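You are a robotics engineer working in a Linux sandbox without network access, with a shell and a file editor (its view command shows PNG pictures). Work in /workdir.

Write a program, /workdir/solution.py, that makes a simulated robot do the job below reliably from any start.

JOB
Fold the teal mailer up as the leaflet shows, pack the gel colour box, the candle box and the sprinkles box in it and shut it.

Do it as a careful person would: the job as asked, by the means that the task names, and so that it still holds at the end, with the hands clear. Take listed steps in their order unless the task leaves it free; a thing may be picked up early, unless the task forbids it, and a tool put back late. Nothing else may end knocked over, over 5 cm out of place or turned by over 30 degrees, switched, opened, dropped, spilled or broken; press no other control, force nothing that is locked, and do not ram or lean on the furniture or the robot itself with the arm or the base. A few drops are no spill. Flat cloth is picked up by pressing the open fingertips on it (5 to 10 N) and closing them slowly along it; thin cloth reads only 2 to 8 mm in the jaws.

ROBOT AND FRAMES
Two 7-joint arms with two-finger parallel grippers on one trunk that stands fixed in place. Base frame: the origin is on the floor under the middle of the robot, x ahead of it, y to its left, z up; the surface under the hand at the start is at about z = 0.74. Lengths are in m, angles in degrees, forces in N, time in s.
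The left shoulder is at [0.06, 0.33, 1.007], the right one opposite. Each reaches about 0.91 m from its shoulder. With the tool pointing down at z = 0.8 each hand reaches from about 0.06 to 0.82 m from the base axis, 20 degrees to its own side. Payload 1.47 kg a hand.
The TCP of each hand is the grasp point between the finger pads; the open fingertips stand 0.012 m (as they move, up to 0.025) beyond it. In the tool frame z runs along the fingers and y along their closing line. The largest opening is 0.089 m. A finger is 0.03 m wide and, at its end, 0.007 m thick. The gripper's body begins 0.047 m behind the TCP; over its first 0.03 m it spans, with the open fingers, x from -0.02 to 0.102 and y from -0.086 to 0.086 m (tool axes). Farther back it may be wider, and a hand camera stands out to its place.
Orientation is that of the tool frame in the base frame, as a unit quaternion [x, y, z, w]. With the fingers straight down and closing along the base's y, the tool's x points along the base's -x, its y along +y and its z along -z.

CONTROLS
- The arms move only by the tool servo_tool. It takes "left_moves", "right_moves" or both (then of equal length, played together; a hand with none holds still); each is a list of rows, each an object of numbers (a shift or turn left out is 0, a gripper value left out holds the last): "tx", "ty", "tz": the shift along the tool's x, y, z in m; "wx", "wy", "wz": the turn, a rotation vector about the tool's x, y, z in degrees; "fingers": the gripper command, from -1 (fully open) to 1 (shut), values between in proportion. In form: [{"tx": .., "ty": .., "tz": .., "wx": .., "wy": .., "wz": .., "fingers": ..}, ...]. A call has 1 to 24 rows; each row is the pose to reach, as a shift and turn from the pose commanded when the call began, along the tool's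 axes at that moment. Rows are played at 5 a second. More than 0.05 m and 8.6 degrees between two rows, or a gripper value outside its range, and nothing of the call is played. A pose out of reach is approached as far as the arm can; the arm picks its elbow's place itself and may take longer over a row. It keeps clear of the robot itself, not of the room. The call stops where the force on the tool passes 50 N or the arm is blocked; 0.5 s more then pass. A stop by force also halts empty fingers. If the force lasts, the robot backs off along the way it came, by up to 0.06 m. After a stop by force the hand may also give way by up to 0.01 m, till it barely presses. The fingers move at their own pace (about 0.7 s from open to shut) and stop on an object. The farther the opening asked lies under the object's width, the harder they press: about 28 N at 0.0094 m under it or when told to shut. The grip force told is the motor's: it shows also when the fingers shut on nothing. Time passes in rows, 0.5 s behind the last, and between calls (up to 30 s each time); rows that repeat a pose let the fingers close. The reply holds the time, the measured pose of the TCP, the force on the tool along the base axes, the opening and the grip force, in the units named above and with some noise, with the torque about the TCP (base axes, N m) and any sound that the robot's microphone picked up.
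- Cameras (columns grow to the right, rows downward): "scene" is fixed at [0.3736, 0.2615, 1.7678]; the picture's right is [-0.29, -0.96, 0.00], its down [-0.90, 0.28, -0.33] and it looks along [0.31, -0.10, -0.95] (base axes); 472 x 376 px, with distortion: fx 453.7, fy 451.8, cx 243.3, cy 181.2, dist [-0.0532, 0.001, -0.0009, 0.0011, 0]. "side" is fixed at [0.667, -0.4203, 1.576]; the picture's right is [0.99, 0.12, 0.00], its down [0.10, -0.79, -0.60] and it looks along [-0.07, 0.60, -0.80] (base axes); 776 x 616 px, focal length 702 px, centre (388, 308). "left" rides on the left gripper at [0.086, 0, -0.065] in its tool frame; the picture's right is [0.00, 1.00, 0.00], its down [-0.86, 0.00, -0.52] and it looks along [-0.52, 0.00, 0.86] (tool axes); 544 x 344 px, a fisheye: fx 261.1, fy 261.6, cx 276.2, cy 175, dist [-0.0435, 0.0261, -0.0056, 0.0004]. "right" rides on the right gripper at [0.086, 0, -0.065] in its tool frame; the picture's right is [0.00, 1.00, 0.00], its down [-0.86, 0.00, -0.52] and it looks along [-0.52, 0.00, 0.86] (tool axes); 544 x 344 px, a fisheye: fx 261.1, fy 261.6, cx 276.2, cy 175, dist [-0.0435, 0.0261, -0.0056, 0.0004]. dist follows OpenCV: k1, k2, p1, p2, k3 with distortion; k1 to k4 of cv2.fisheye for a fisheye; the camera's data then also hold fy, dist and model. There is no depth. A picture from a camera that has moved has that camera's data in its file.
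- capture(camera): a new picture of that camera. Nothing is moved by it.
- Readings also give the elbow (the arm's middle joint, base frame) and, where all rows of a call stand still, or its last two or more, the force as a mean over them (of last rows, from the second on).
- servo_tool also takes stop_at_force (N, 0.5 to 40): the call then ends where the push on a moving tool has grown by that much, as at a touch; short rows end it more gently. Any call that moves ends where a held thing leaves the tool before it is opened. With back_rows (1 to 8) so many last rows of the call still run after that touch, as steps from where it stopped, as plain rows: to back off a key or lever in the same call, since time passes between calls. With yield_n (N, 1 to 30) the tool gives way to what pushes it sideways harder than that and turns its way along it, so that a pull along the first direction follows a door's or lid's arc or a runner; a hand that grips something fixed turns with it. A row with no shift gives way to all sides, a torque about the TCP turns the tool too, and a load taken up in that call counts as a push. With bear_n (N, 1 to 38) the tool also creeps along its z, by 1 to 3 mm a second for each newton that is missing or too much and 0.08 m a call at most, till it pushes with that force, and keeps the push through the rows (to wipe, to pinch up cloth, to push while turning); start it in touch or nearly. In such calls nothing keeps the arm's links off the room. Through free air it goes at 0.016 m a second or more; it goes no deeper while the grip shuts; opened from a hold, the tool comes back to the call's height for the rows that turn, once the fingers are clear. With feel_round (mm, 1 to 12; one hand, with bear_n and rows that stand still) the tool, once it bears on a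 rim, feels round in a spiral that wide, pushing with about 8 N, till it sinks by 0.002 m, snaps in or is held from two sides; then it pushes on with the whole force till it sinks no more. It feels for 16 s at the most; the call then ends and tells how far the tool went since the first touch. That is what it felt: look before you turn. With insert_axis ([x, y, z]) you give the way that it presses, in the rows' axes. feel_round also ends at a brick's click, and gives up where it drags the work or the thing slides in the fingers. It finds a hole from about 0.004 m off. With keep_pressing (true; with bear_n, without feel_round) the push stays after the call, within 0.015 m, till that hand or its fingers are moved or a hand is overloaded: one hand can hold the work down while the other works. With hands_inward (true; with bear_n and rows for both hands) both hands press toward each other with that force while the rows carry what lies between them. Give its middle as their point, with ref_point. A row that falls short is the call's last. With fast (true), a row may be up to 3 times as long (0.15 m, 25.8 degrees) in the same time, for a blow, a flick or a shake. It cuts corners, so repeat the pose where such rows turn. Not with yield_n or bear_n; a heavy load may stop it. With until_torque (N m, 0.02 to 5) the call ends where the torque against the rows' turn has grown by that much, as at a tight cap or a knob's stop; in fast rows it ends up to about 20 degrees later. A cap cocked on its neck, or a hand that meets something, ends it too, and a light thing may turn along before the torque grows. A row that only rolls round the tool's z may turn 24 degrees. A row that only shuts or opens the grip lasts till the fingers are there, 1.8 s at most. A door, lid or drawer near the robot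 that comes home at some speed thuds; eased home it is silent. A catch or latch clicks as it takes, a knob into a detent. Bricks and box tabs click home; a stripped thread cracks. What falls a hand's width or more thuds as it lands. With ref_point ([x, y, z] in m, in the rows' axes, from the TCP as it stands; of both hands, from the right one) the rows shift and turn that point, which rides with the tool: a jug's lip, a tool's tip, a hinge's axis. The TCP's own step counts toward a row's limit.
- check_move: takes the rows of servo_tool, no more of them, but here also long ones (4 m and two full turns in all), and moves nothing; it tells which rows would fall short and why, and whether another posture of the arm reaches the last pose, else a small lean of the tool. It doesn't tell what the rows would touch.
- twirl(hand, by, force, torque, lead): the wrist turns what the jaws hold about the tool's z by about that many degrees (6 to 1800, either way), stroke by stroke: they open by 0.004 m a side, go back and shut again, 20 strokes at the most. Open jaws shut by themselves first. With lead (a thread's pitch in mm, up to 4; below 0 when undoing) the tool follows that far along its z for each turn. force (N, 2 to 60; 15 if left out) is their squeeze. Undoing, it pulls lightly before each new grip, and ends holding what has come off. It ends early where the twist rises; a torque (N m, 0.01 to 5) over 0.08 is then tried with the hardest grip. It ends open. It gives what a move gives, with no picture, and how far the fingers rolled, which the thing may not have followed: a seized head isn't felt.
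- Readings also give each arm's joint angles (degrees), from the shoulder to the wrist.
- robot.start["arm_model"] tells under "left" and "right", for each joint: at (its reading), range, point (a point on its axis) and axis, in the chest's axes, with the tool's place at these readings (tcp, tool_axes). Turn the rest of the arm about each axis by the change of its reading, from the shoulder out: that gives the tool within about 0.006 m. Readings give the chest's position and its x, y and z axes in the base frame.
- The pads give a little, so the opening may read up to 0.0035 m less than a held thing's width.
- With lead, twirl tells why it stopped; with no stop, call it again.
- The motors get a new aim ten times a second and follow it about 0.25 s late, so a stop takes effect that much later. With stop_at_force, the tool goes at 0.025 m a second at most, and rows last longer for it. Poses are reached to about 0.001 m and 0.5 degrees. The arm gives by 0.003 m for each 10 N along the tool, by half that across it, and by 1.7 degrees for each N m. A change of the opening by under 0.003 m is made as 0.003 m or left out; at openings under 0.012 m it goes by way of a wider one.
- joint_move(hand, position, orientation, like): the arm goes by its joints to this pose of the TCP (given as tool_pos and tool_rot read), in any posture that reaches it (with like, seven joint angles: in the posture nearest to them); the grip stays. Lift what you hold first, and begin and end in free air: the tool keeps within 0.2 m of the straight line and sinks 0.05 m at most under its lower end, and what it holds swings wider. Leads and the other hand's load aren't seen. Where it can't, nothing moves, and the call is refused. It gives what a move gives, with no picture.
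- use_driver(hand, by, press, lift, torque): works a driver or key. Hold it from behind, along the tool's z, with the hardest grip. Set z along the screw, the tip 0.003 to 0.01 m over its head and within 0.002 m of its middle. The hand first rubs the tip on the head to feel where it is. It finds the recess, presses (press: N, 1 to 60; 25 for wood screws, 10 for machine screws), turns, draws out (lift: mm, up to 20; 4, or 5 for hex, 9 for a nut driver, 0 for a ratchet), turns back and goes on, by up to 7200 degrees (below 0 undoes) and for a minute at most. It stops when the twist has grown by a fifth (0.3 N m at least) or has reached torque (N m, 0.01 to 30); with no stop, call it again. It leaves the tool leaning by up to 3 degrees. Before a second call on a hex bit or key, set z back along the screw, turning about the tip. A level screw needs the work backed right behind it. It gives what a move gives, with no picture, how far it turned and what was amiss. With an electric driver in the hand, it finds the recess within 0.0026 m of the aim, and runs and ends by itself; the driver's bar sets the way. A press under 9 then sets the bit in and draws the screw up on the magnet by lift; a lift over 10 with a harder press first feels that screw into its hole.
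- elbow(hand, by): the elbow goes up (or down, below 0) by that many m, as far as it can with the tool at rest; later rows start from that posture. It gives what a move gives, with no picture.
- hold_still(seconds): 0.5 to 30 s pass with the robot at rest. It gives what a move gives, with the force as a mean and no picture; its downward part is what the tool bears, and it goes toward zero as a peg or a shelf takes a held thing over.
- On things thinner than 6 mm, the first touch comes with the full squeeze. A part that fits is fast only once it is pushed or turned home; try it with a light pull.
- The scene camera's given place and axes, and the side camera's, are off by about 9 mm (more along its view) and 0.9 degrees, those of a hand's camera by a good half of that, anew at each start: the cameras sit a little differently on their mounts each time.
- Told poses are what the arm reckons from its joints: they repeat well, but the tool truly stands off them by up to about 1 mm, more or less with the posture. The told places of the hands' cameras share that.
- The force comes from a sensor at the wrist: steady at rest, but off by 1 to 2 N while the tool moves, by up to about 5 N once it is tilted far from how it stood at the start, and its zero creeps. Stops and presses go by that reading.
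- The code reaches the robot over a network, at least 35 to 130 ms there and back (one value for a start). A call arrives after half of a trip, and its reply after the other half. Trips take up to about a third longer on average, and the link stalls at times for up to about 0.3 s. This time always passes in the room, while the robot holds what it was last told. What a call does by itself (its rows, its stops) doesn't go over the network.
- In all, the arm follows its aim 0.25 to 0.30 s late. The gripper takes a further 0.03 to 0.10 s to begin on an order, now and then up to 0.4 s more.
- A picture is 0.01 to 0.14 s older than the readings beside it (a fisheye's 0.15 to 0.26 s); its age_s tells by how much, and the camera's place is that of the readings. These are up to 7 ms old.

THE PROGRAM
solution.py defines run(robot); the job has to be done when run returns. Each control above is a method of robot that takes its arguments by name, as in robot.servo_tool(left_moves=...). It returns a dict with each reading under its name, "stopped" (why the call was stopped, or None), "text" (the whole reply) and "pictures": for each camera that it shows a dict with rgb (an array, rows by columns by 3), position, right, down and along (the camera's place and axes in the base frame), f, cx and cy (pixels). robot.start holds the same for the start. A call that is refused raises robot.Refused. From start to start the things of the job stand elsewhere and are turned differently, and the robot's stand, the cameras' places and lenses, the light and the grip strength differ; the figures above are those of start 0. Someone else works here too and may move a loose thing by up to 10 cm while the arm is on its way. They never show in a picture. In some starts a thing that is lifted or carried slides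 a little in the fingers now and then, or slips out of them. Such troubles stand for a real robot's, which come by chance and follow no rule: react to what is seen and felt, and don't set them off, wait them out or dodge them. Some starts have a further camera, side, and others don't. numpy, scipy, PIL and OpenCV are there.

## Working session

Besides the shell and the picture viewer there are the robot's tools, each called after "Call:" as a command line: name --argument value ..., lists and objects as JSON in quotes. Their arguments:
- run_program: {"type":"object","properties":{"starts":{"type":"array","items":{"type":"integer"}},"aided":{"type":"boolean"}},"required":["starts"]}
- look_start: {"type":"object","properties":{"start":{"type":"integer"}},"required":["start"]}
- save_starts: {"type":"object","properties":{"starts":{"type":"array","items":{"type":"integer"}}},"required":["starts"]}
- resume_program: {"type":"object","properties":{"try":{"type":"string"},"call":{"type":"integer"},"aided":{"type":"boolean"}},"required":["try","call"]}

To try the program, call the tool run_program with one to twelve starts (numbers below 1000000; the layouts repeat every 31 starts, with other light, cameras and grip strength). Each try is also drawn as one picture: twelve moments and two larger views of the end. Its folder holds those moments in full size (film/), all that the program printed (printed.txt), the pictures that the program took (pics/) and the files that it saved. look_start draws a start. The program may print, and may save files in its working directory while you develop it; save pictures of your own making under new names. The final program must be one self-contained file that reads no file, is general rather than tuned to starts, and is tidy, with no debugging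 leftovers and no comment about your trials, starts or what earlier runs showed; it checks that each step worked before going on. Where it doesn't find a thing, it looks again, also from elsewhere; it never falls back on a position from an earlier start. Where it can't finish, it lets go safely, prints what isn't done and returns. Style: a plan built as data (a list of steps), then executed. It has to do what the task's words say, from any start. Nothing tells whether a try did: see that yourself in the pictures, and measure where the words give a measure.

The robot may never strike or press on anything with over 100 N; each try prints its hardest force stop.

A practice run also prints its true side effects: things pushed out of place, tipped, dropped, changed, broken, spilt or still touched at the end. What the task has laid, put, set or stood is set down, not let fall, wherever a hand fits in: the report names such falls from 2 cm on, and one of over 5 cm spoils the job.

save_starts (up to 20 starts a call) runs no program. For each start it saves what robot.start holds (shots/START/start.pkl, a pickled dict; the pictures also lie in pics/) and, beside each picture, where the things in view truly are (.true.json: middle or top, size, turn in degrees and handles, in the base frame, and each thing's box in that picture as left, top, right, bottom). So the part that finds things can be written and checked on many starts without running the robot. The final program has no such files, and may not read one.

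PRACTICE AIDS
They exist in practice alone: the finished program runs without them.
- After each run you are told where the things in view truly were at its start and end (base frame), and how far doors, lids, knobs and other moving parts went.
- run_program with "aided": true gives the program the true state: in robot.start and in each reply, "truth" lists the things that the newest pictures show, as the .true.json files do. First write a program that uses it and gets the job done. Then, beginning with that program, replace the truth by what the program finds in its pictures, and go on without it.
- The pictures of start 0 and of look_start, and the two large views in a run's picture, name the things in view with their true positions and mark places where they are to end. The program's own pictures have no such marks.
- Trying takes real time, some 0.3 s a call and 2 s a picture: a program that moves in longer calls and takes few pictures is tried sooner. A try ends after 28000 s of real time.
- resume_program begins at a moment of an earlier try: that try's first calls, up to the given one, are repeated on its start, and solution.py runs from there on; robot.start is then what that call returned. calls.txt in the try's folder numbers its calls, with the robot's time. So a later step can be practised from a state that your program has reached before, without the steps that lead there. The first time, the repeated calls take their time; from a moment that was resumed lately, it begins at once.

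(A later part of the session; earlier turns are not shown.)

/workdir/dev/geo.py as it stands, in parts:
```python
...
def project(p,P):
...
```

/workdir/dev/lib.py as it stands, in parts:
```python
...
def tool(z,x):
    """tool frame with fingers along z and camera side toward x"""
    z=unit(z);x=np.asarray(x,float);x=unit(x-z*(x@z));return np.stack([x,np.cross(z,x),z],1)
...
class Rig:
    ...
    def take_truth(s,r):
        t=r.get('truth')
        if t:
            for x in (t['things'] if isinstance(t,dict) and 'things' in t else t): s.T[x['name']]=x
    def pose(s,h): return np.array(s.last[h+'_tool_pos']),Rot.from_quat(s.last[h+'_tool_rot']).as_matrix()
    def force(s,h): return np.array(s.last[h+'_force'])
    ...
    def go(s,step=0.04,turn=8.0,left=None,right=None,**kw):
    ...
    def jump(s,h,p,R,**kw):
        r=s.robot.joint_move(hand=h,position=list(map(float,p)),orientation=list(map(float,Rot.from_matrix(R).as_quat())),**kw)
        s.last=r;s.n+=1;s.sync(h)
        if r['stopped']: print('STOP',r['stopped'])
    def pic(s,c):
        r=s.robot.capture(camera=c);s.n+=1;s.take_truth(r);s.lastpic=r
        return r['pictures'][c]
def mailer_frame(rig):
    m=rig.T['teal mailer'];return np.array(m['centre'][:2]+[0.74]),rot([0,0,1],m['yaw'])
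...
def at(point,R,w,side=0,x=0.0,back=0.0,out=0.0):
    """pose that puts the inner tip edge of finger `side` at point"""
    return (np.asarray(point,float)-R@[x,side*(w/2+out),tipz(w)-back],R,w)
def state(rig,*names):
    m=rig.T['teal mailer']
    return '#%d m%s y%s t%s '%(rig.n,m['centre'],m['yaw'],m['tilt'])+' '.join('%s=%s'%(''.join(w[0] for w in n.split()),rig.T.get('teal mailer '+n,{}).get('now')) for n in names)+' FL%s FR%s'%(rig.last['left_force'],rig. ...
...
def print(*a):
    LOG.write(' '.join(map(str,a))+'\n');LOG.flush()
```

Call:
run_program --starts '[14]' --aided true

```text
start 14: the program ran to its end; ended at 57 s after 37 calls; force stops 0; side effects: prize box is still touched; picture: runs/007_start14/film.png
truly, at the start (base frame, m): teal mailer middle [0.506, 0.13, 0.741], turned -87.0 degrees; gel colour box middle [0.45, -0.387, 0.757], turned 148.0 degrees; teal mailer inside top [0.51, 0.13, 0.743], turned -87.0 degrees; candle box middle [0.552, -0.234, 0.757], turned 149.0 degrees; sprinkles box middle [0.501, -0.31, 0.758], turned 142.0 degrees; black slate board middle [0.501, -0.31, 0.744], turned 146.0 degrees; teal mailer front wall middle [0.406, 0.124, 0.741], turned to 0.0 degrees (shut 90.0, open 0.0); teal mailer right front ear middle [0.415, -0.011, 0.741], turned to -0.0 degrees (shut 90.0, open 0.0); teal mailer right outer wall middle [0.515, -0.012, 0.741], turned to 0.0 degrees (shut 90.0, open 0.0); teal mailer back wall middle [0.607, 0.136, 0.741], turned to -0.0 degrees (shut 90.0, open 0.0); teal mailer left front ear middle [0.399, 0.259, 0.741], turned to -0.0 degrees (shut 90.0, open 0.0); teal mailer right wall top middle [0.517, -0.05, 0.741], turned to 0.0 degrees (shut 90.0, open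 0.0); teal mailer left outer wall middle [0.498, 0.272, 0.741], turned to 0.0 degrees (shut 90.0, open 0.0); teal mailer right back ear middle [0.613, 0.001, 0.741], turned to 0.0 degrees (shut 90.0, open 0.0); teal mailer right inner wall middle [0.519, -0.086, 0.741], turned to 0.0 degrees (shut 90.0, open 0.0); teal mailer left wall top middle [0.495, 0.309, 0.741], turned to 0.0 degrees (shut 90.0, open 0.0)
truly, at the end (base frame, m): teal mailer middle [0.519, 0.131, 0.741], turned -85.0 degrees; gel colour box middle [0.45, -0.387, 0.757], turned 148.0 degrees; teal mailer inside top [0.523, 0.132, 0.743], turned -85.0 degrees; candle box middle [0.552, -0.234, 0.757], turned 149.0 degrees; sprinkles box middle [0.501, -0.31, 0.758], turned 142.0 degrees; teal mailer left outer wall middle [0.507, 0.273, 0.741], turned to 0.0 degrees (shut 90.0, open 0.0); teal mailer right front ear middle [0.431, -0.011, 0.742], turned to 0.0 degrees (shut 90.0, open 0.0); teal mailer front wall middle [0.419, 0.123, 0.742], turned to 0.9 degrees (shut 90.0, open 0.0); teal mailer left back ear middle [0.607, 0.274, 0.742], turned to 0.0 degrees (shut 90.0, open 0.0); teal mailer left wall top middle [0.504, 0.31, 0.742], turned to -0.0 degrees (shut 90.0, open 0.0); teal mailer back wall middle [0.619, 0.14, 0.741], turned to 0.0 degrees (shut 90.0, open 0.0); teal mailer right outer wall middle [0.531, -0.011, 0.742], turned to 0.0 degrees (shut 90.0, open 0.0); teal mailer left front ear middle [0.409, 0.258, 0.742], turned to 0.0 degrees (shut 90.0, open 0.0); teal mailer left inner wall middle [0.501, 0.347, 0.742], turned to -0.0 degrees (shut 90.0, open 0.0); teal mailer right wall top middle [0.534, -0.048, 0.742], turned to -0.0 degrees (shut 90.0, open 0.0); teal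 mailer right inner wall middle [0.537, -0.085, 0.742], turned to -0.0 degrees (shut 90.0, open 0.0)
truly, parts that move: teal mailer front wall turns from 90 (shut) to 0 (open) degrees: 0 at the start, 0 to 2.4 on the way, 0.9 at the end; teal mailer right front ear turns from 90 (shut) to 0 (open) degrees: -0 at the start, -0 to -0 on the way, 0 at the end; teal mailer right outer wall turns from 90 (shut) to 0 (open) degrees: 0 at the start, 0 to 0 on the way, 0 at the end; teal mailer back wall turns from 90 (shut) to 0 (open) degrees: -0 at the start, -0 to -0 on the way, 0 at the end; teal mailer left front ear turns from 90 (shut) to 0 (open) degrees: -0 at the start, -0 to -0 on the way, 0 at the end; teal mailer right wall top turns from 90 (shut) to 0 (open) degrees: 0 at the start, 0 to 0 on the way, -0 at the end; teal mailer left outer wall turns from 90 (shut) to 0 (open) degrees: 0 at the start, 0 to 0 on the way, 0 at the end; teal mailer right back ear turns from 90 (shut) to 0 (open) degrees: 0 at the start, 0 to 0 on the way, 0 at the end
```

```bash
cd /workdir/dev; cat $(./last)/log.txt; python3 - $(./last) <<'E'
import pickle,sys,cv2
P=pickle.load(open(sys.argv[1]+'/P.pkl','rb'))
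cv2.imwrite('../v/a.png',cv2.resize((255*(P['own']['rgb'][190:344,176:376,::-1]/255.)**0.5).astype('uint8'),None,fx=4,fy=4,interpolation=cv2.INTER_CUBIC))
E
```

```text
SHORT ['left hand out of reach, approached as far as the arm can: row 12 (row 12: joint 7 at its end (1 is at the shoulder); short by 0.005 m and 6.0 degrees)']
free
-142.0 8.0 [-0.1 -0.3  0.1] [  70.4 -141.2    8.4] #5 m[0.506, 0.13, 0.741] y-87.0 t0 fw=0.0 FL[0.0, 0.0, 0.1] 
-142.0 -0.7 [-0.4 -0.3  0.3] [  70.5 -141.     0.5] #6 m[0.506, 0.13, 0.741] y-87.0 t0 fw=0.0 FL[0.0, 0.0, 0.1] 
-128.0 -0.7 [-0.2 -0.6  0.2] [  70.9 -127.1    0.1] #7 m[0.513, 0.131, 0.742] y-86.0 t0 fw=-0.0 FL[0.1, 0.0, 0.2] 
-126.5 0.8 [-0.7 -0.6  0.6] [  70.1 -125.5    1.7] #8 m[0.514, 0.131, 0.742] y-86.0 t0 fw=-0.0 FL[-0.1, -0.1, 0.2] 
-125.0 2.3 [ 0.1 -0.4  0.2] [  71.  -124.3    2.5] #9 m[0.514, 0.131, 0.742] y-86.0 t0 fw=-0.0 FL[-0.1, 0.0, 0.1] 
-123.5 3.8 [0.  0.  0.1] [  70.4 -122.1    4.7] #10 m[0.514, 0.131, 0.742] y-86.0 t0 fw=-0.0 FL[-0.1, 0.0, 0.0] 
-122.0 5.3 [ 0.1 -0.2  0. ] [  71.  -121.1    5.7] #11 m[0.514, 0.131, 0.742] y-86.0 t0 fw=-0.0 FL[-0.1, 0.1, 0.1] 
-120.5 6.8 [-0.3  0.1  0.3] [  70.4 -119.     6.8] #12 m[0.514, 0.131, 0.742] y-86.0 t0 fw=-0.0 FL[-0.1, 0.0, 0.2] 
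-119.0 8.3 [-0.3  0.2  0.2] [  71.3 -117.8    9. ] #13 m[0.514, 0.131, 0.742] y-86.0 t0 fw=-0.0 FL[-0.2, 0.0, 0.2] 
-128.0 20.0 [-0.5 -0.1  0. ] [  70.7 -126.7   20.1] #14 m[0.514, 0.131, 0.742] y-86.0 t0 fw=-0.0 FL[-0.1, 0.0, 0.2] 
held
-142.0 8.0 [-0.  -0.6  0.1] [  70.8 -140.7    8.8] #17 m[0.515, 0.131, 0.741] y-86.0 t0 fw=0.0 FL[-4.7, 1.8, 13.1] 
-142.0 -0.7 [-0.7  0.2  0.2] [  70.9 -141.1    0.3] #18 m[0.515, 0.131, 0.741] y-86.0 t0 fw=0.0 FL[-4.6, 1.6, 13.1] 
-136.0 -0.7 [ 0.  -1.3  2. ] [  70.5 -135.2   -0.1] #19 m[0.515, 0.131, 0.741] y-86.0 t0 fw=0.0 FL[-4.6, 1.7, 12.9] 
-135.3 -0.7 [-0.2 -0.1  0.6] [  71.3 -134.2    0. ] #20 m[0.515, 0.131, 0.741] y-86.0 t0 fw=0.0 FL[-4.6, 1.7, 12.9] 
-134.6 -0.7 [-0.5 -0.6  0.2] [  70.9 -133.7    0.1] #21 m[0.515, 0.131, 0.741] y-86.0 t0 fw=0.0 FL[-4.4, 1.7, 12.9] 
-133.9 -0.7 [ 0.9 -1.6  0. ] [  70.9 -133.2    0. ] #22 m[0.515, 0.131, 0.741] y-86.0 t0 fw=0.0 FL[-3.9, 1.5, 12.7] 
-133.2 -0.7 [ 0.9 -2.4  0.1] [  71.1 -132.7    0.1] #23 m[0.516, 0.131, 0.741] y-86.0 t0 fw=0.1 FL[-3.4, 1.5, 12.3] 
-132.5 -0.7 [ 1.  -2.5  0.1] [  71.4 -132.6    0.1] #24 m[0.516, 0.131, 0.741] y-86.0 t0 fw=0.1 FL[-2.9, 1.5, 12.0] 
-131.8 -0.7 [ 1.4 -3.4  0.8] [  71.1 -131.4   -0.1] #25 m[0.517, 0.131, 0.741] y-86.0 t0 fw=0.0 FL[-1.5, 1.6, 11.3] 
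-131.1 -0.7 [ 1.4 -3.2  0.8] [  71.1 -131.4   -0.1] #26 m[0.517, 0.131, 0.741] y-86.0 t0 fw=0.0 FL[-1.5, 1.6, 11.3] 
-130.4 -0.7 [ 1.9 -4.   0.9] [  71.3 -130.8    0.1] #27 m[0.518, 0.131, 0.741] y-86.0 t0 fw=0.0 FL[-0.8, 1.6, 11.0] 
-129.7 -0.7 [ 2.3 -4.8  1.1] [  71.4 -130.4   -0. ] #28 m[0.518, 0.131, 0.741] y-86.0 t0 fw=0.0 FL[-0.3, 1.7, 10.7] 
-129.0 -0.7 [ 3.  -4.4  0.8] [  71.3 -128.9    0.1] #29 m[0.519, 0.131, 0.741] y-85.0 t0 fw=0.0 FL[0.0, 1.8, 10.6] 
-129.0 1.3 [ 1.5 -2.9 -0.5] [  71.3 -129.     1.6] #30 m[0.519, 0.131, 0.741] y-85.0 t0 fw=1.2 FL[0.0, 1.8, 10.8] 
-128.9 3.3 [ 1.  -2.1 -0.7] [  71.2 -129.     2.9] #31 m[0.519, 0.131, 0.741] y-85.0 t0 fw=2.4 FL[0.0, 1.8, 10.8] 
-128.7 5.3 [-0.4 -0.1  0.2] [  70.4 -127.3    6. ] #32 m[0.519, 0.131, 0.741] y-85.0 t0 fw=1.0 FL[0.0, 1.7, 10.8] 
-128.5 7.3 [-0.6  0.1  0. ] [  70.9 -128.     7.9] #33 m[0.519, 0.131, 0.741] y-85.0 t0 fw=0.9 FL[0.0, 1.7, 10.8] 
-128.3 9.3 [-0.4 -0.3  0.1] [  70.3 -126.9    9.8] #34 m[0.519, 0.131, 0.741] y-85.0 t0 fw=0.9 FL[0.0, 1.7, 10.8] 
-127.9 11.3 [-0.8  0.2 -0.1] [  70.7 -127.2   12.2] #35 m[0.519, 0.131, 0.741] y-85.0 t0 fw=0.9 FL[0.0, 1.7, 10.6] 
-127.6 13.3 [-0.3  0.  -0.1] [  70.5 -126.7   13.1] #36 m[0.519, 0.131, 0.741] y-85.0 t0 fw=0.9 FL[0.1, 1.7, 10.7] 
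-127.1 15.3 [-0.3  0.   0.2] [  71.5 -126.    15.8] #37 m[0.519, 0.131, 0.741] y-85.0 t0 fw=0.9 FL[0.0, 1.6, 10.7] 
```

```bash
cd /workdir/dev; cat > e2.py <<'E'
def run(robot):
    rig=Rig(robot);c,M=mailer_frame(rig)
    W=lambda *p:c+M@np.array(p)
    X,Y,Z=M.T
    L=tool(-Z+0.3*X,-X)
    R=tool(-Z+0.042*Y,X)
    sd=-1 if R[:,1]@Y>0 else 1
    rig.jump('left',*at(W(-0.07,0.0,0.1),L,0.089)[:2])
    rig.jump('right',*at(W(0.04,-0.145,0.1),R,0.089,sd)[:2])
    def tip():
        p,Q=rig.pose('right');return M.T@(p+Q@[0,sd*0.0445,0.012]-c)*1000
    def rep(t): print(t,(M.T@rig.force('right')).round(1),tip().round(1),state(rig,'front wall','right front ear').split('FR')[0])
    A=lambda y,z:at(W(0.04,y,z),R,0.089,sd)
    def mv(y,z,**k):
        rig.go(right=[A(y,z)]*3,**k);rep('%.1f %.1f'%(y*1000,z*1000))
    rig.go(left=at(W(-0.07,0.0,0.012),L,0.089,x=0.015))
    rig.go(left=at(W(-0.07,0.0,-0.007),L,0.089,x=0.015),step=0.002)
    mv(-0.142,0.008);mv(-0.142,-0.001,step=0.003)
    def arc(a,r): 
        a=np.radians(a);return A(-0.0665-r*np.cos(a),-0.001+0.068*np.sin(a))
    rig.go(right=[A(-0.131,-0.001)]+[arc(a,0.0645) for a in range(3,46,3)],step=0.004);rep('arc')
    h=0.04
    for a in (50,60,75,90,105,120,135,150):
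        if a>=135: h=0.025
        y=-0.0665-h/np.tan(np.radians(a))-0.0015 if a>=90 else -0.0665-0.068*np.cos(np.radians(a))
        mv(y,h,step=0.005)
        mv(-0.125 if a<100 else -0.095,0.025 if a<100 else h,step=0.01)
    for t in (2,10,30):
        rig.take_truth(robot.hold_still(seconds=t));print(t,state(rig,'front wall'))
    rig.pic('side')
E
./mk e2.py
```

```text
(no output)
```

Call:
run_program --starts '[14]' --aided true

```text
start 14: the program ran to its end; ended at 103 s after 27 calls; force stops 0; side effects: prize box is still touched; picture: runs/008_start14/film.png
truly, at the start (base frame, m): teal mailer middle [0.506, 0.13, 0.741], turned -87.0 degrees; gel colour box middle [0.45, -0.387, 0.757], turned 148.0 degrees; teal mailer inside top [0.51, 0.13, 0.743], turned -87.0 degrees; candle box middle [0.552, -0.234, 0.757], turned 149.0 degrees; sprinkles box middle [0.501, -0.31, 0.758], turned 142.0 degrees; black slate board middle [0.501, -0.31, 0.744], turned 146.0 degrees; teal mailer front wall middle [0.406, 0.124, 0.741], turned to 0.0 degrees (shut 90.0, open 0.0); teal mailer right front ear middle [0.415, -0.011, 0.741], turned to -0.0 degrees (shut 90.0, open 0.0); teal mailer right outer wall middle [0.515, -0.012, 0.741], turned to 0.0 degrees (shut 90.0, open 0.0); teal mailer back wall middle [0.607, 0.136, 0.741], turned to -0.0 degrees (shut 90.0, open 0.0); teal mailer left front ear middle [0.399, 0.259, 0.741], turned to -0.0 degrees (shut 90.0, open 0.0); teal mailer right wall top middle [0.517, -0.05, 0.741], turned to 0.0 degrees (shut 90.0, open 0.0); teal mailer left outer wall middle [0.498, 0.272, 0.741], turned to 0.0 degrees (shut 90.0, open 0.0); teal mailer right back ear middle [0.613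, 0.001, 0.741], turned to 0.0 degrees (shut 90.0, open 0.0); teal mailer right inner wall middle [0.519, -0.086, 0.741], turned to 0.0 degrees (shut 90.0, open 0.0); teal mailer left wall top middle [0.495, 0.309, 0.741], turned to 0.0 degrees (shut 90.0, open 0.0)
truly, at the end (base frame, m): teal mailer middle [0.508, 0.13, 0.741], turned -86.0 degrees; gel colour box middle [0.45, -0.387, 0.757], turned 148.0 degrees; teal mailer inside top [0.512, 0.13, 0.743], turned -86.0 degrees; candle box middle [0.552, -0.234, 0.757], turned 149.0 degrees; sprinkles box middle [0.501, -0.31, 0.758], turned 142.0 degrees; teal mailer front wall middle [0.408, 0.124, 0.742], turned to 0.3 degrees (shut 90.0, open 0.0); teal mailer left outer wall middle [0.499, 0.272, 0.742], turned to 0.0 degrees (shut 90.0, open 0.0); teal mailer right front ear middle [0.417, -0.011, 0.742], turned to -0.0 degrees (shut 90.0, open 0.0); teal mailer back wall middle [0.609, 0.136, 0.741], turned to 0.0 degrees (shut 90.0, open 0.0); teal mailer right outer wall middle [0.517, -0.012, 0.742], turned to 0.0 degrees (shut 90.0, open 0.0); teal mailer left wall top middle [0.497, 0.309, 0.742], turned to -0.0 degrees (shut 90.0, open 0.0); teal mailer left back ear middle [0.599, 0.271, 0.741], turned to 0.0 degrees (shut 90.0, open 0.0); teal mailer left front ear middle [0.401, 0.259, 0.742], turned to -0.0 degrees (shut 90.0, open 0.0); teal mailer right wall top middle [0.519, -0.05, 0.742], turned to -0.0 degrees (shut 90.0, open 0.0); teal mailer left inner wall middle [0.495, 0.346, 0.742], turned to -0.0 degrees (shut 90.0, open 0.0); teal mailer right back ear middle [0.615, 0.001, 0.742], turned to -0.0 degrees (shut 90.0, open 0.0)
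truly, parts that move: teal mailer front wall turns from 90 (shut) to 0 (open) degrees: 0 at the start, 0 to 0.4 on the way, 0.3 at the end; teal mailer right front ear turns from 90 (shut) to 0 (open) degrees: -0 at the start, -0 to -0 on the way, -0 at the end; teal mailer right outer wall turns from 90 (shut) to 0 (open) degrees: 0 at the start, 0 to 0 on the way, 0 at the end; teal mailer back wall turns from 90 (shut) to 0 (open) degrees: -0 at the start, -0 to -0 on the way, 0 at the end; teal mailer left front ear turns from 90 (shut) to 0 (open) degrees: -0 at the start, -0 to -0 on the way, -0 at the end; teal mailer right wall top turns from 90 (shut) to 0 (open) degrees: 0 at the start, 0 to 0 on the way, -0 at the end; teal mailer left outer wall turns from 90 (shut) to 0 (open) degrees: 0 at the start, 0 to 0 on the way, 0 at the end; teal mailer right back ear turns from 90 (shut) to 0 (open) degrees: 0 at the start, 0 to 0 on the way, -0 at the end
```

```bash
cd /workdir/dev; cat $(./last)/log.txt
```

```text
-142.0 8.0 [-0.2  0.2  0.3] [  41.  -142.5    8. ] #5 m[0.506, 0.13, 0.741] y-87.0 t0 fw=0.0 rfe=0.0 FL[-5.7, 0.4, 19.1] 
-142.0 -1.0 [0.3 0.8 1.9] [  40.7 -142.4   -0.1] #6 m[0.506, 0.13, 0.741] y-87.0 t0 fw=0.0 rfe=0.0 FL[-5.7, 0.3, 19.0] 
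arc [-0.3 -0.2  0. ] [  40.6 -112.7   47.1] #7 m[0.507, 0.13, 0.741] y-86.0 t0 fw=0.4 rfe=0.0 FL[-4.3, 0.4, 18.7] 
-110.2 40.0 [-0.4  0.  -0.1] [  40.9 -110.9   40. ] #8 m[0.507, 0.13, 0.741] y-86.0 t0 fw=0.4 rfe=-0.0 FL[-4.1, 0.3, 18.8] 
-125.0 25.0 [0.1 0.2 0.6] [  41.1 -125.    25. ] #9 m[0.507, 0.13, 0.741] y-86.0 t0 fw=0.4 rfe=-0.0 FL[-4.0, 0.4, 18.6] 
-100.5 40.0 [-0.7 -0.1  0.1] [  40.6 -100.8   39.9] #10 m[0.507, 0.13, 0.741] y-86.0 t0 fw=0.4 rfe=-0.0 FL[-4.0, 0.4, 18.7] 
-125.0 25.0 [-0.2 -0.1  0.2] [  40.9 -125.4   24.8] #11 m[0.507, 0.13, 0.741] y-86.0 t0 fw=0.4 rfe=-0.0 FL[-4.4, 0.5, 19.0] 
-84.1 40.0 [-0.3 -0.1 -0.1] [ 41.1 -83.8  40.4] #12 m[0.508, 0.13, 0.741] y-86.0 t0 fw=0.4 rfe=-0.0 FL[-4.2, 0.5, 18.9] 
-125.0 25.0 [0.  0.  0.2] [  40.5 -125.2   25.4] #13 m[0.508, 0.13, 0.741] y-86.0 t0 fw=0.4 rfe=-0.0 FL[-4.2, 0.5, 18.9] 
-68.0 40.0 [-0.  -0.1  0.5] [ 40.6 -68.3  40.4] #14 m[0.508, 0.13, 0.741] y-86.0 t0 fw=0.4 rfe=-0.0 FL[-3.9, 0.5, 18.7] 
-125.0 25.0 [-0.1  0.2  0.5] [  40.7 -125.    25.2] #15 m[0.508, 0.13, 0.741] y-86.0 t0 fw=0.4 rfe=-0.0 FL[-3.7, 0.5, 18.6] 
-57.3 40.0 [0.  0.1 0.3] [ 40.5 -57.8  39.6] #16 m[0.508, 0.13, 0.741] y-86.0 t0 fw=0.4 rfe=-0.0 FL[-3.6, 0.5, 18.7] 
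-95.0 40.0 [-0.5  0.1  0.2] [ 40.7 -94.8  39.9] #17 m[0.508, 0.13, 0.741] y-86.0 t0 fw=0.4 rfe=-0.0 FL[-3.6, 0.4, 18.6] 
-44.9 40.0 [-0.5  0.1  0.3] [ 40.6 -45.   40.3] #18 m[0.508, 0.13, 0.741] y-86.0 t0 fw=0.4 rfe=-0.0 FL[-3.5, 0.4, 18.6] 
-95.0 40.0 [0.  0.3 0.2] [ 40.9 -95.1  40.5] #19 m[0.508, 0.13, 0.741] y-86.0 t0 fw=0.4 rfe=-0.0 FL[-3.4, 0.4, 18.6] 
-43.0 25.0 [-0.3  0.1  0.1] [ 40.9 -43.1  24.9] #20 m[0.508, 0.13, 0.741] y-86.0 t0 fw=0.4 rfe=-0.0 FL[-3.2, 0.4, 18.5] 
-95.0 25.0 [-0.3 -0.2  0.3] [ 41.1 -95.1  24.7] #21 m[0.508, 0.13, 0.741] y-86.0 t0 fw=0.4 rfe=-0.0 FL[-3.2, 0.4, 18.6] 
-24.7 25.0 [-0.2  0.2  0.2] [ 40.6 -25.5  25.1] #22 m[0.508, 0.13, 0.741] y-86.0 t0 fw=0.4 rfe=-0.0 FL[-3.1, 0.3, 18.3] 
-95.0 25.0 [-0.4 -0.2  0.5] [ 40.9 -95.1  25. ] #23 m[0.508, 0.13, 0.741] y-86.0 t0 fw=0.4 rfe=-0.0 FL[-2.8, 0.4, 18.3] 
2 #23 m[0.508, 0.13, 0.741] y-86.0 t0 fw=0.4 FL[-2.8, 0.4, 18.3] FR[-0.2, 0.4, 0.5]
10 #23 m[0.508, 0.13, 0.741] y-86.0 t0 fw=0.4 FL[-2.8, 0.4, 18.3] FR[-0.2, 0.4, 0.5]
30 #23 m[0.508, 0.13, 0.741] y-86.0 t0 fw=0.3 FL[-2.8, 0.4, 18.3] FR[-0.2, 0.4, 0.5]
```

```bash
cd /workdir/dev; python3 - <<'E'
s=open('e2.py').read()
a=s.index("    rig.go(right=[A(-0.131,-0.001)]");b=s.index("    h=0.04")
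s=s[:a]+'''    fw=lambda:rig.T['teal mailer front wall']['now']
    rig.go(right=A(-0.125,-0.001),step=0.001,stop_at_force=4);rep('touch')
    try:
        rig.go(right=[(None,None)]*5,bear_n=5,insert_axis=list(R.T@Y));rep('bear');print(rig.last['text'].split('chest axes')[1:],[k for k in rig.last][2:])
        p,Q=rig.cmd['right']
        rig.go(right=[(p+Z*h+Y*(0.068-np.sqrt(0.068**2-h*h)),Q) for h in np.arange(1,21)*0.0015],bear_n=5,insert_axis=list(R.T@Y));rep('lift')
    except robot.Refused as e: print('refused',e)
    if fw()<10:
        mv(-0.142,0.02);mv(-0.142,-0.001,step=0.003)
        y=-0.134
        for i in range(10):
            mv(y,-0.001)
            if Y@rig.force('right')<-4.5: break
            y+=0.001
        h=0
        for i in range(12):
            f=-Y@rig.force('right');h2=h+0.0015+0.0003*i
            y+=np.clip((5-f)*0.0004,0,0.0015)+(h2*h2-h*h)/2/0.068;h=h2
            mv(y,h)
    if fw()<10: return
'''+s[b:]
open('e2.py','w').write(s)
E
./mk e2.py
```

```text
(no output)
```

Call:
run_program --starts '[14]' --aided true

```text
start 14: the program ran to its end; ended at 50 s after 29 calls; force stops 0; side effects: prize box is still touched; picture: runs/009_start14/film.png
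truly, at the start (base frame, m): teal mailer middle [0.506, 0.13, 0.741], turned -87.0 degrees; gel colour box middle [0.45, -0.387, 0.757], turned 148.0 degrees; teal mailer inside top [0.51, 0.13, 0.743], turned -87.0 degrees; candle box middle [0.552, -0.234, 0.757], turned 149.0 degrees; sprinkles box middle [0.501, -0.31, 0.758], turned 142.0 degrees; black slate board middle [0.501, -0.31, 0.744], turned 146.0 degrees; teal mailer front wall middle [0.406, 0.124, 0.741], turned to 0.0 degrees (shut 90.0, open 0.0); teal mailer right front ear middle [0.415, -0.011, 0.741], turned to -0.0 degrees (shut 90.0, open 0.0); teal mailer right outer wall middle [0.515, -0.012, 0.741], turned to 0.0 degrees (shut 90.0, open 0.0); teal mailer back wall middle [0.607, 0.136, 0.741], turned to -0.0 degrees (shut 90.0, open 0.0); teal mailer left front ear middle [0.399, 0.259, 0.741], turned to -0.0 degrees (shut 90.0, open 0.0); teal mailer right wall top middle [0.517, -0.05, 0.741], turned to 0.0 degrees (shut 90.0, open 0.0); teal mailer left outer wall middle [0.498, 0.272, 0.741], turned to 0.0 degrees (shut 90.0, open 0.0); teal mailer right back ear middle [0.613, 0.001, 0.741], turned to 0.0 degrees (shut 90.0, open 0.0); teal mailer right inner wall middle [0.519, -0.086, 0.741], turned to 0.0 degrees (shut 90.0, open 0.0); teal mailer left wall top middle [0.495, 0.309, 0.741], turned to 0.0 degrees (shut 90.0, open 0.0)
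truly, at the end (base frame, m): teal mailer middle [0.512, 0.131, 0.741], turned -86.0 degrees; gel colour box middle [0.45, -0.387, 0.757], turned 148.0 degrees; teal mailer inside top [0.516, 0.131, 0.743], turned -86.0 degrees; candle box middle [0.552, -0.234, 0.757], turned 149.0 degrees; sprinkles box middle [0.501, -0.31, 0.758], turned 142.0 degrees; teal mailer front wall middle [0.412, 0.124, 0.742], turned to 1.2 degrees (shut 90.0, open 0.0); teal mailer left outer wall middle [0.501, 0.273, 0.742], turned to 0.0 degrees (shut 90.0, open 0.0); teal mailer right front ear middle [0.423, -0.011, 0.742], turned to 0.0 degrees (shut 90.0, open 0.0); teal mailer back wall middle [0.612, 0.139, 0.741], turned to 0.0 degrees (shut 90.0, open 0.0); teal mailer left wall top middle [0.499, 0.31, 0.742], turned to -0.0 degrees (shut 90.0, open 0.0); teal mailer left front ear middle [0.403, 0.258, 0.742], turned to 0.0 degrees (shut 90.0, open 0.0); teal mailer left back ear middle [0.601, 0.273, 0.742], turned to 0.0 degrees (shut 90.0, open 0.0); teal mailer right outer wall middle [0.523, -0.011, 0.741], turned to 0.0 degrees (shut 90.0, open 0.0); teal mailer left inner wall middle [0.496, 0.347, 0.742], turned to -0.0 degrees (shut 90.0, open 0.0); teal mailer right wall top middle [0.525, -0.048, 0.742], turned to -0.0 degrees (shut 90.0, open 0.0); teal mailer right inner wall middle [0.528, -0.085, 0.741], turned to -0.0 degrees (shut 90.0, open 0.0)
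truly, parts that move: teal mailer front wall turns from 90 (shut) to 0 (open) degrees: 0 at the start, 0 to 1.6 on the way, 1.2 at the end; teal mailer right front ear turns from 90 (shut) to 0 (open) degrees: -0 at the start, -0 to -0 on the way, 0 at the end; teal mailer right outer wall turns from 90 (shut) to 0 (open) degrees: 0 at the start, 0 to 0 on the way, 0 at the end; teal mailer back wall turns from 90 (shut) to 0 (open) degrees: -0 at the start, -0 to -0 on the way, 0 at the end; teal mailer left front ear turns from 90 (shut) to 0 (open) degrees: -0 at the start, -0 to -0 on the way, 0 at the end; teal mailer right wall top turns from 90 (shut) to 0 (open) degrees: 0 at the start, 0 to 0 on the way, -0 at the end; teal mailer left outer wall turns from 90 (shut) to 0 (open) degrees: 0 at the start, 0 to 0 on the way, 0 at the end; teal mailer right back ear turns from 90 (shut) to 0 (open) degrees: 0 at the start, 0 to 0 on the way, 0 at the end
```

```bash
cd /workdir/dev; cat $(./last)/log.txt
```

```text
-142.0 8.0 [-0.1 -0.1  0.4] [  39.2 -142.3    7. ] #5 m[0.506, 0.13, 0.741] y-87.0 t0 fw=0.0 rfe=0.0 FL[-7.3, 1.4, 20.2] 
-142.0 -1.0 [-0.2  0.1  3.9] [  39.2 -142.4    0. ] #6 m[0.506, 0.13, 0.741] y-87.0 t0 fw=0.0 rfe=0.0 FL[-6.9, 1.2, 19.9] 
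STOP stopped in row 5 (right hand): the force on the tool changed by as much as 
touch [ 0.8 -0.8  3. ] [  39.3 -140.3   -0. ] #7 m[0.507, 0.13, 0.741] y-87.0 t0 fw=0.0 rfe=0.0 FL[-1.0, 0.2, 2.5] 
bear [-0.1 -1.7  3.4] [  38.6 -137.     0.2] #8 m[0.507, 0.13, 0.741] y-87.0 t0 fw=0.0 rfe=-0.0 FL[-0.8, 0.2, 2.3] 
[': [[1.0, 0.0, 0.0001], [0.0, 1.0, 0.0], [-0.0001, 0.0, 1.0]]'] ['clock', 'left_tool_pos', 'left_tool_rot', 'left_force', 'left_mean force', 'left_ft_torque', 'left_grip_width', 'left_grasp_force', 'left_joint angles', 'left_elbow', 'right_tool_pos', 'right_tool_rot', 'right_force', 'right_mean force', 'right_ft_torque', 'right_grip_width', 'right_grasp_force', 'right_joint angles', 'right_elbow', "right joints allow a turn about the tool's z of", 'chest position', 'chest axes', 'truth', 'pictures']
lift [-0.4 -0.1  0. ] [ 38.5 -90.4  28.9] #9 m[0.507, 0.13, 0.741] y-87.0 t0 fw=0.0 rfe=-0.0 FL[-0.4, 0.2, 2.5] 
-142.0 20.0 [-0.4  0.1  0.1] [  40.1 -142.    18.7] #10 m[0.507, 0.13, 0.741] y-87.0 t0 fw=0.0 rfe=-0.0 FL[-0.7, 0.0, 3.2] 
-142.0 -1.0 [ 0.4 -1.5  4.3] [  39.9 -142.4   -0.3] #11 m[0.507, 0.13, 0.741] y-87.0 t0 fw=0.0 rfe=-0.0 FL[-0.6, 0.0, 3.2] 
-134.0 -1.0 [ 0.  -3.1  5.1] [  39.7 -135.4   -0.1] #12 m[0.507, 0.13, 0.741] y-87.0 t0 fw=0.0 rfe=-0.0 FL[-0.5, 0.0, 3.1] 
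-133.0 -1.0 [-0.3 -2.3  3.7] [  40.  -134.6    0.1] #13 m[0.507, 0.13, 0.741] y-87.0 t0 fw=0.0 rfe=-0.0 FL[-0.6, 0.0, 3.2] 
-132.0 -1.0 [ 0.2 -2.8  3.6] [  39.9 -133.2   -0.1] #14 m[0.507, 0.13, 0.741] y-87.0 t0 fw=0.0 rfe=-0.0 FL[-0.4, 0.0, 3.2] 
-131.0 -1.0 [ 0.2 -3.6  4. ] [  39.9 -132.6    0.1] #15 m[0.507, 0.13, 0.741] y-86.0 t0 fw=-0.0 rfe=0.0 FL[0.2, 0.1, 2.9] 
-130.0 -1.0 [ 0.2 -3.6  4.3] [  39.8 -132.1   -0.1] #16 m[0.508, 0.13, 0.741] y-86.0 t0 fw=-0.0 rfe=0.0 FL[0.3, 0.4, 2.9] 
-129.0 -1.0 [ 0.4 -4.5  4.6] [  39.7 -131.6   -0.2] #17 m[0.508, 0.13, 0.741] y-86.0 t0 fw=0.0 rfe=0.0 FL[0.8, 0.5, 2.8] 
-128.8 1.5 [ 0.6 -2.2 -0.3] [  40.7 -129.6    0.6] #18 m[0.51, 0.131, 0.741] y-86.0 t0 fw=0.3 rfe=0.0 FL[1.0, 0.5, 2.9] 
-127.6 3.3 [ 0.6 -1.1 -0.2] [  40.5 -127.6    2.9] #19 m[0.512, 0.131, 0.741] y-86.0 t0 fw=1.6 rfe=0.0 FL[0.6, 0.6, 3.2] 
-126.0 5.4 [-0.2  0.   0.1] [  40.  -126.6    4.6] #20 m[0.512, 0.131, 0.741] y-86.0 t0 fw=1.3 rfe=0.0 FL[0.5, 0.6, 3.2] 
-124.3 7.8 [-0.6 -0.4  0.4] [  40.5 -124.5    6.6] #21 m[0.512, 0.131, 0.741] y-86.0 t0 fw=1.3 rfe=0.0 FL[0.6, 0.6, 3.2] 
-122.4 10.5 [-0.3 -0.1  0.3] [  39.9 -122.6   10. ] #22 m[0.512, 0.131, 0.741] y-86.0 t0 fw=1.3 rfe=0.0 FL[0.6, 0.6, 3.3] 
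-120.4 13.5 [-0.1 -0.1  0.1] [  40.4 -120.5   12.8] #23 m[0.512, 0.131, 0.741] y-86.0 t0 fw=1.3 rfe=0.0 FL[0.5, 0.7, 3.2] 
-118.1 16.8 [-0.6 -0.1 -0.3] [  40.  -118.6   16.1] #24 m[0.512, 0.131, 0.741] y-86.0 t0 fw=1.3 rfe=0.0 FL[0.5, 0.7, 3.3] 
-115.6 20.4 [-0.6  0.1  0.1] [  40.6 -116.3   19.7] #25 m[0.512, 0.131, 0.741] y-86.0 t0 fw=1.3 rfe=0.0 FL[0.6, 0.6, 3.2] 
-112.9 24.3 [0.1 0.2 0.1] [  39.6 -113.2   23.8] #26 m[0.512, 0.131, 0.741] y-86.0 t0 fw=1.3 rfe=0.0 FL[0.7, 0.6, 3.2] 
-109.7 28.5 [-0.2 -0.4  0.3] [  40.  -110.2   28. ] #27 m[0.512, 0.131, 0.741] y-86.0 t0 fw=1.3 rfe=0.0 FL[0.7, 0.7, 3.2] 
-106.2 33.0 [-0.1 -0.3  0.1] [  40.2 -106.8   32.4] #28 m[0.512, 0.131, 0.741] y-86.0 t0 fw=1.2 rfe=0.0 FL[0.6, 0.6, 3.3] 
-102.2 37.8 [0.1 0.4 0.2] [  39.9 -103.    36.9] #29 m[0.512, 0.131, 0.741] y-86.0 t0 fw=1.2 rfe=0.0 FL[0.6, 0.7, 3.2] 
```

```bash
cd /workdir/dev; python3 - <<'E'
s=open('e2.py').read()
a=s.index("    rig.go(right=A(-0.125,-0.001)");b=s.index("    if fw()<10:\n        mv(-0.142,0.02)")
s=s[:a]+'''    for F in (7,10,5):
        c,M=mailer_frame(rig)
        mv(-0.138,0.01);z=0.0
        while True:
            mv(-0.138,z,step=0.003)
            if rig.force('right')[2]>1: break
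            z-=0.0005
        p,Q=rig.cmd['right']
        rig.go(right=[(p,Q)]*6+[(p+Z*h+Y*(0.068-np.sqrt(0.068**2-h*h)),Q) for h in np.arange(1,15)*0.0015],bear_n=F,insert_axis=list(R.T@Y));rep('lift')
        if fw()>10:
            p,Q=rig.cmd['right'];h0=0.021
            rig.go(right=[(p+Z*(h-h0)+Y*(np.sqrt(0.068**2-h0*h0)-np.sqrt(0.068**2-h*h)),Q) for h in h0+np.arange(1,15)*0.0015]);rep('lift2')
            break
'''+s[b:]
s=s.replace('-0.007),L','-0.009),L')
open('e2.py','w').write(s)
E
./mk e2.py
```

```text
(no output)
```

Call:
run_program --starts '[14]' --aided true

```text
start 14: the program ran to its end; ended at 65 s after 37 calls; force stops 0; side effects: prize box is still touched; picture: runs/010_start14/film.png
truly, at the start (base frame, m): teal mailer middle [0.506, 0.13, 0.741], turned -87.0 degrees; gel colour box middle [0.45, -0.387, 0.757], turned 148.0 degrees; teal mailer inside top [0.51, 0.13, 0.743], turned -87.0 degrees; candle box middle [0.552, -0.234, 0.757], turned 149.0 degrees; sprinkles box middle [0.501, -0.31, 0.758], turned 142.0 degrees; black slate board middle [0.501, -0.31, 0.744], turned 146.0 degrees; teal mailer front wall middle [0.406, 0.124, 0.741], turned to 0.0 degrees (shut 90.0, open 0.0); teal mailer right front ear middle [0.415, -0.011, 0.741], turned to -0.0 degrees (shut 90.0, open 0.0); teal mailer right outer wall middle [0.515, -0.012, 0.741], turned to 0.0 degrees (shut 90.0, open 0.0); teal mailer back wall middle [0.607, 0.136, 0.741], turned to -0.0 degrees (shut 90.0, open 0.0); teal mailer left front ear middle [0.399, 0.259, 0.741], turned to -0.0 degrees (shut 90.0, open 0.0); teal mailer right wall top middle [0.517, -0.05, 0.741], turned to 0.0 degrees (shut 90.0, open 0.0);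 teal mailer left outer wall middle [0.498, 0.272, 0.741], turned to 0.0 degrees (shut 90.0, open 0.0); teal mailer right back ear middle [0.613, 0.001, 0.741], turned to 0.0 degrees (shut 90.0, open 0.0); teal mailer right inner wall middle [0.519, -0.086, 0.741], turned to 0.0 degrees (shut 90.0, open 0.0); teal mailer left wall top middle [0.495, 0.309, 0.741], turned to 0.0 degrees (shut 90.0, open 0.0)
truly, at the end (base frame, m): teal mailer middle [0.52, 0.133, 0.741], turned -84.0 degrees; gel colour box middle [0.45, -0.387, 0.757], turned 148.0 degrees; teal mailer inside top [0.524, 0.133, 0.743], turned -84.0 degrees; candle box middle [0.552, -0.234, 0.757], turned 149.0 degrees; sprinkles box middle [0.501, -0.31, 0.758], turned 142.0 degrees; teal mailer front wall middle [0.42, 0.123, 0.742], turned to 0.0 degrees (shut 90.0, open 0.0); teal mailer left outer wall middle [0.506, 0.274, 0.742], turned to 0.1 degrees (shut 90.0, open 0.0); teal mailer right front ear middle [0.434, -0.011, 0.742], turned to 0.0 degrees (shut 90.0, open 0.0); teal mailer back wall middle [0.62, 0.142, 0.741], turned to 0.0 degrees (shut 90.0, open 0.0); teal mailer left front ear middle [0.408, 0.257, 0.742], turned to 0.0 degrees (shut 90.0, open 0.0); teal mailer left wall top middle [0.503, 0.312, 0.742], turned to -0.0 degrees (shut 90.0, open 0.0); teal mailer right outer wall middle [0.534, -0.009, 0.742], turned to 0.0 degrees (shut 90.0, open 0.0); teal mailer left back ear middle [0.606, 0.276, 0.742], turned to 0.1 degrees (shut 90.0, open 0.0); teal mailer left inner wall middle [0.499, 0.348, 0.742], turned to -0.0 degrees (shut 90.0, open 0.0); teal mailer right wall top middle [0.537, -0.047, 0.742], turned to -0.0 degrees (shut 90.0, open 0.0); teal mailer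 right back ear middle [0.632, 0.008, 0.742], turned to 0.2 degrees (shut 90.0, open 0.0)
truly, parts that move: teal mailer front wall turns from 90 (shut) to 0 (open) degrees: 0 at the start, 0 to 14.2 on the way, 0 at the end; teal mailer right front ear turns from 90 (shut) to 0 (open) degrees: -0 at the start, -0 to -0 on the way, 0 at the end; teal mailer right outer wall turns from 90 (shut) to 0 (open) degrees: 0 at the start, 0 to 0.1 on the way, 0 at the end; teal mailer back wall turns from 90 (shut) to 0 (open) degrees: -0 at the start, -0 to -0 on the way, 0 at the end; teal mailer left front ear turns from 90 (shut) to 0 (open) degrees: -0 at the start, -0 to -0 on the way, 0 at the end; teal mailer right wall top turns from 90 (shut) to 0 (open) degrees: 0 at the start, 0 to 0 on the way, -0 at the end; teal mailer left outer wall turns from 90 (shut) to 0 (open) degrees: 0 at the start, 0 to 0.2 on the way, 0.1 at the end; teal mailer right back ear turns from 90 (shut) to 0 (open) degrees: 0 at the start, 0 to 0.2 on the way, 0.2 at the end
```

```bash
cd /workdir/dev; cat $(./last)/log.txt
```

```text
-142.0 8.0 [-0.1 -0.2  0.1] [  38.8 -143.4    7.1] #5 m[0.506, 0.13, 0.741] y-87.0 t0 fw=0.0 rfe=0.0 FL[-8.7, 1.8, 26.5] 
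-142.0 -1.0 [-0.2  0.   4. ] [  38.6 -143.4   -0.1] #6 m[0.506, 0.13, 0.741] y-87.0 t0 fw=0.0 rfe=0.0 FL[-8.6, 2.0, 26.4] 
-138.0 10.0 [-0.1  0.3  0.1] [  38.8 -139.7    9. ] #7 m[0.506, 0.13, 0.741] y-87.0 t0 fw=0.0 rfe=0.0 FL[-8.5, 1.9, 26.4] 
-138.0 0.0 [-0.1  0.8  1.6] [  38.7 -139.9   -0.1] #8 m[0.507, 0.13, 0.741] y-87.0 t0 fw=0.0 rfe=0.0 FL[-8.4, 1.9, 26.3] 
lift [-0.3  0.1  0. ] [  38.7 -122.    20.1] #9 m[0.511, 0.13, 0.741] y-86.0 t0 fw=0.0 rfe=0.0 FL[-3.1, 1.2, 22.8] 
-138.0 10.0 [-0.3  0.1 -0.1] [  40.1 -137.2   10. ] #10 m[0.511, 0.13, 0.741] y-86.0 t0 fw=0.0 rfe=0.0 FL[-3.4, 1.2, 23.2] 
-138.0 0.0 [-0.2 -0.2  1.1] [  40.  -137.5    0.1] #11 m[0.511, 0.13, 0.741] y-86.0 t0 fw=0.0 rfe=0.0 FL[-3.3, 1.3, 23.0] 
lift [ 1.4 -7.5 -2.2] [  40.8 -121.7   17.4] #12 m[0.52, 0.133, 0.741] y-84.0 t0 fw=14.2 rfe=0.0 FL[1.8, 0.5, 16.5] 
lift2 [-0.2  0.1  0. ] [  40.9 -105.4   42.4] #13 m[0.52, 0.133, 0.741] y-84.0 t0 fw=0.0 rfe=0.0 FL[1.9, 0.5, 16.6] 
-142.0 20.0 [-0.2  0.   0.3] [  39.5 -136.5   23.5] #14 m[0.52, 0.133, 0.741] y-84.0 t0 fw=0.0 rfe=0.0 FL[1.9, 0.8, 16.6] 
-142.0 -1.0 [-0.4  0.2  0.2] [  39.4 -137.2    2.5] #15 m[0.52, 0.133, 0.741] y-84.0 t0 fw=0.0 rfe=0.0 FL[1.8, 0.7, 16.7] 
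-134.0 -1.0 [-0.2 -0.2  0.3] [  39.5 -129.5    2.6] #16 m[0.52, 0.133, 0.741] y-84.0 t0 fw=0.0 rfe=0.0 FL[1.9, 0.8, 16.7] 
-133.0 -1.0 [-0.1 -0.3  0. ] [  39.2 -127.7    2.1] #17 m[0.52, 0.133, 0.741] y-84.0 t0 fw=0.0 rfe=0.0 FL[1.8, 0.7, 16.7] 
-132.0 -1.0 [-0.  -0.3  0. ] [  39.  -126.9    2.2] #18 m[0.52, 0.133, 0.741] y-84.0 t0 fw=0.0 rfe=0.0 FL[1.8, 0.7, 16.7] 
-131.0 -1.0 [-0.3 -0.2  0.1] [  39.5 -125.8    2.5] #19 m[0.52, 0.133, 0.741] y-84.0 t0 fw=0.0 rfe=0.0 FL[1.8, 0.8, 16.7] 
-130.0 -1.0 [-0.3 -0.3  0.2] [  39.4 -125.     2.5] #20 m[0.52, 0.133, 0.741] y-84.0 t0 fw=0.0 rfe=0.0 FL[1.7, 0.7, 16.8] 
-129.0 -1.0 [-0.3 -0.3  0.1] [  39.4 -124.3    2.7] #21 m[0.52, 0.133, 0.741] y-84.0 t0 fw=0.0 rfe=0.0 FL[1.8, 0.8, 16.7] 
-128.0 -1.0 [-0.2 -0.3  0.5] [  39.2 -123.3    2.6] #22 m[0.52, 0.133, 0.741] y-84.0 t0 fw=0.0 rfe=0.0 FL[1.8, 0.7, 16.7] 
-127.0 -1.0 [-0.3  0.   0.4] [  39.7 -121.4    2.9] #23 m[0.52, 0.133, 0.741] y-84.0 t0 fw=0.0 rfe=0.0 FL[1.8, 0.7, 16.8] 
-126.0 -1.0 [-0.2  0.   0.2] [  39.7 -120.7    3. ] #24 m[0.52, 0.133, 0.741] y-84.0 t0 fw=0.0 rfe=0.0 FL[1.8, 0.7, 16.7] 
-125.0 -1.0 [-0.3  0.1  0.2] [  39.5 -119.9    2.9] #25 m[0.52, 0.133, 0.741] y-84.0 t0 fw=0.0 rfe=0.0 FL[1.9, 0.8, 16.7] 
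-122.5 1.5 [-0.3  0.1  0. ] [  39.8 -116.9    5.5] #26 m[0.52, 0.133, 0.741] y-84.0 t0 fw=0.0 rfe=0.0 FL[2.0, 0.7, 16.4] 
-120.9 3.3 [-0.5 -0.1  0.2] [  39.7 -116.4    7.9] #27 m[0.52, 0.133, 0.741] y-84.0 t0 fw=0.0 rfe=0.0 FL[1.8, 0.7, 16.6] 
-119.3 5.4 [-0.1  0.1  0.2] [  39.9 -114.4    8.9] #28 m[0.52, 0.133, 0.741] y-84.0 t0 fw=0.0 rfe=0.0 FL[1.8, 0.7, 16.7] 
-117.6 7.8 [-0.3 -0.2 -0.1] [  39.7 -112.4   12. ] #29 m[0.52, 0.133, 0.741] y-84.0 t0 fw=0.0 rfe=0.0 FL[1.8, 0.8, 16.8] 
-115.7 10.5 [-0.3 -0.3  0.2] [  39.9 -110.4   14.3] #30 m[0.52, 0.133, 0.741] y-84.0 t0 fw=0.0 rfe=0.0 FL[1.8, 0.8, 16.7] 
-113.7 13.5 [-0.5 -0.1  0. ] [  39.8 -108.7   17.3] #31 m[0.52, 0.133, 0.741] y-84.0 t0 fw=0.0 rfe=0.0 FL[1.7, 0.8, 16.8] 
-111.4 16.8 [-0.1 -0.4  0.3] [  40.1 -106.6   20.5] #32 m[0.52, 0.133, 0.741] y-84.0 t0 fw=0.0 rfe=0.0 FL[1.8, 0.8, 16.8] 
-108.9 20.4 [-0.5  0.   0. ] [  40.4 -103.8   24.7] #33 m[0.52, 0.133, 0.741] y-84.0 t0 fw=0.0 rfe=0.0 FL[1.8, 0.8, 16.7] 
-106.2 24.3 [-0.5  0.1  0. ] [  39.9 -101.5   28.1] #34 m[0.52, 0.133, 0.741] y-84.0 t0 fw=0.0 rfe=0.0 FL[1.8, 0.8, 16.7] 
-103.0 28.5 [-0.2 -0.2  0.3] [ 40.2 -98.6  32.5] #35 m[0.52, 0.133, 0.741] y-84.0 t0 fw=0.0 rfe=0.0 FL[1.8, 0.8, 16.6] 
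-99.5 33.0 [-0.4 -0.5  0. ] [ 40.6 -94.6  37.3] #36 m[0.52, 0.133, 0.741] y-84.0 t0 fw=0.0 rfe=0.0 FL[1.8, 0.9, 16.7] 
-95.5 37.8 [-0.4  0.1  0.1] [ 40.4 -90.6  41.5] #37 m[0.52, 0.133, 0.741] y-84.0 t0 fw=0.0 rfe=0.0 FL[1.8, 0.8, 16.6] 
```

```bash
cd /workdir/dev; cat > top.py <<'E'
import pickle,sys,json
from geo import *
def top(p,res=0.004,z=0.741):
    Y,X=np.meshgrid(np.arange(0.95,-0.65,-res),np.arange(1.15,0.05,-res))
    P=np.stack([X.ravel(),Y.ravel(),np.full(X.size,z)],1)
    uv=project(p,P).astype(np.float32)
    return cv2.remap(p['rgb'][:,:,::-1],uv[:,0].reshape(X.shape),uv[:,1].reshape(X.shape),cv2.INTER_LINEAR)
ims=[]
for s in range(31):
    d=pickle.load(open(f'/workdir/shots/{s}/start.pkl','rb'))
    res=0.005
    a=top(d['pictures']['scene'],res);b=top(d['pictures']['side'],res)
    sa=cv2.cvtColor(a,cv2.COLOR_BGR2HSV)[...,1];sb=cv2.cvtColor(b,cv2.COLOR_BGR2HSV)[...,1]
    im=np.where((sa>sb.astype(int)+25)[...,None]|(b.sum(2)==0)[...,None],a,b).copy()
    cv2.line(im,(0,int(0.85/res)),(400,int(0.85/res)),(255,0,0));cv2.line(im,(int(0.95/res),0),(int(0.95/res),400),(255,0,0))
    cv2.putText(im,str(s),(5,20),0,0.7,(0,0,255),2);ims.append(im)
ims+= [ims[0]*0]*5
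cv2.imwrite('/workdir/v/a.png',np.vstack([np.hstack(ims[i*6:i*6+6]) for i in range(6)]))
E
python3 top.py
```

```text
(no output)
```

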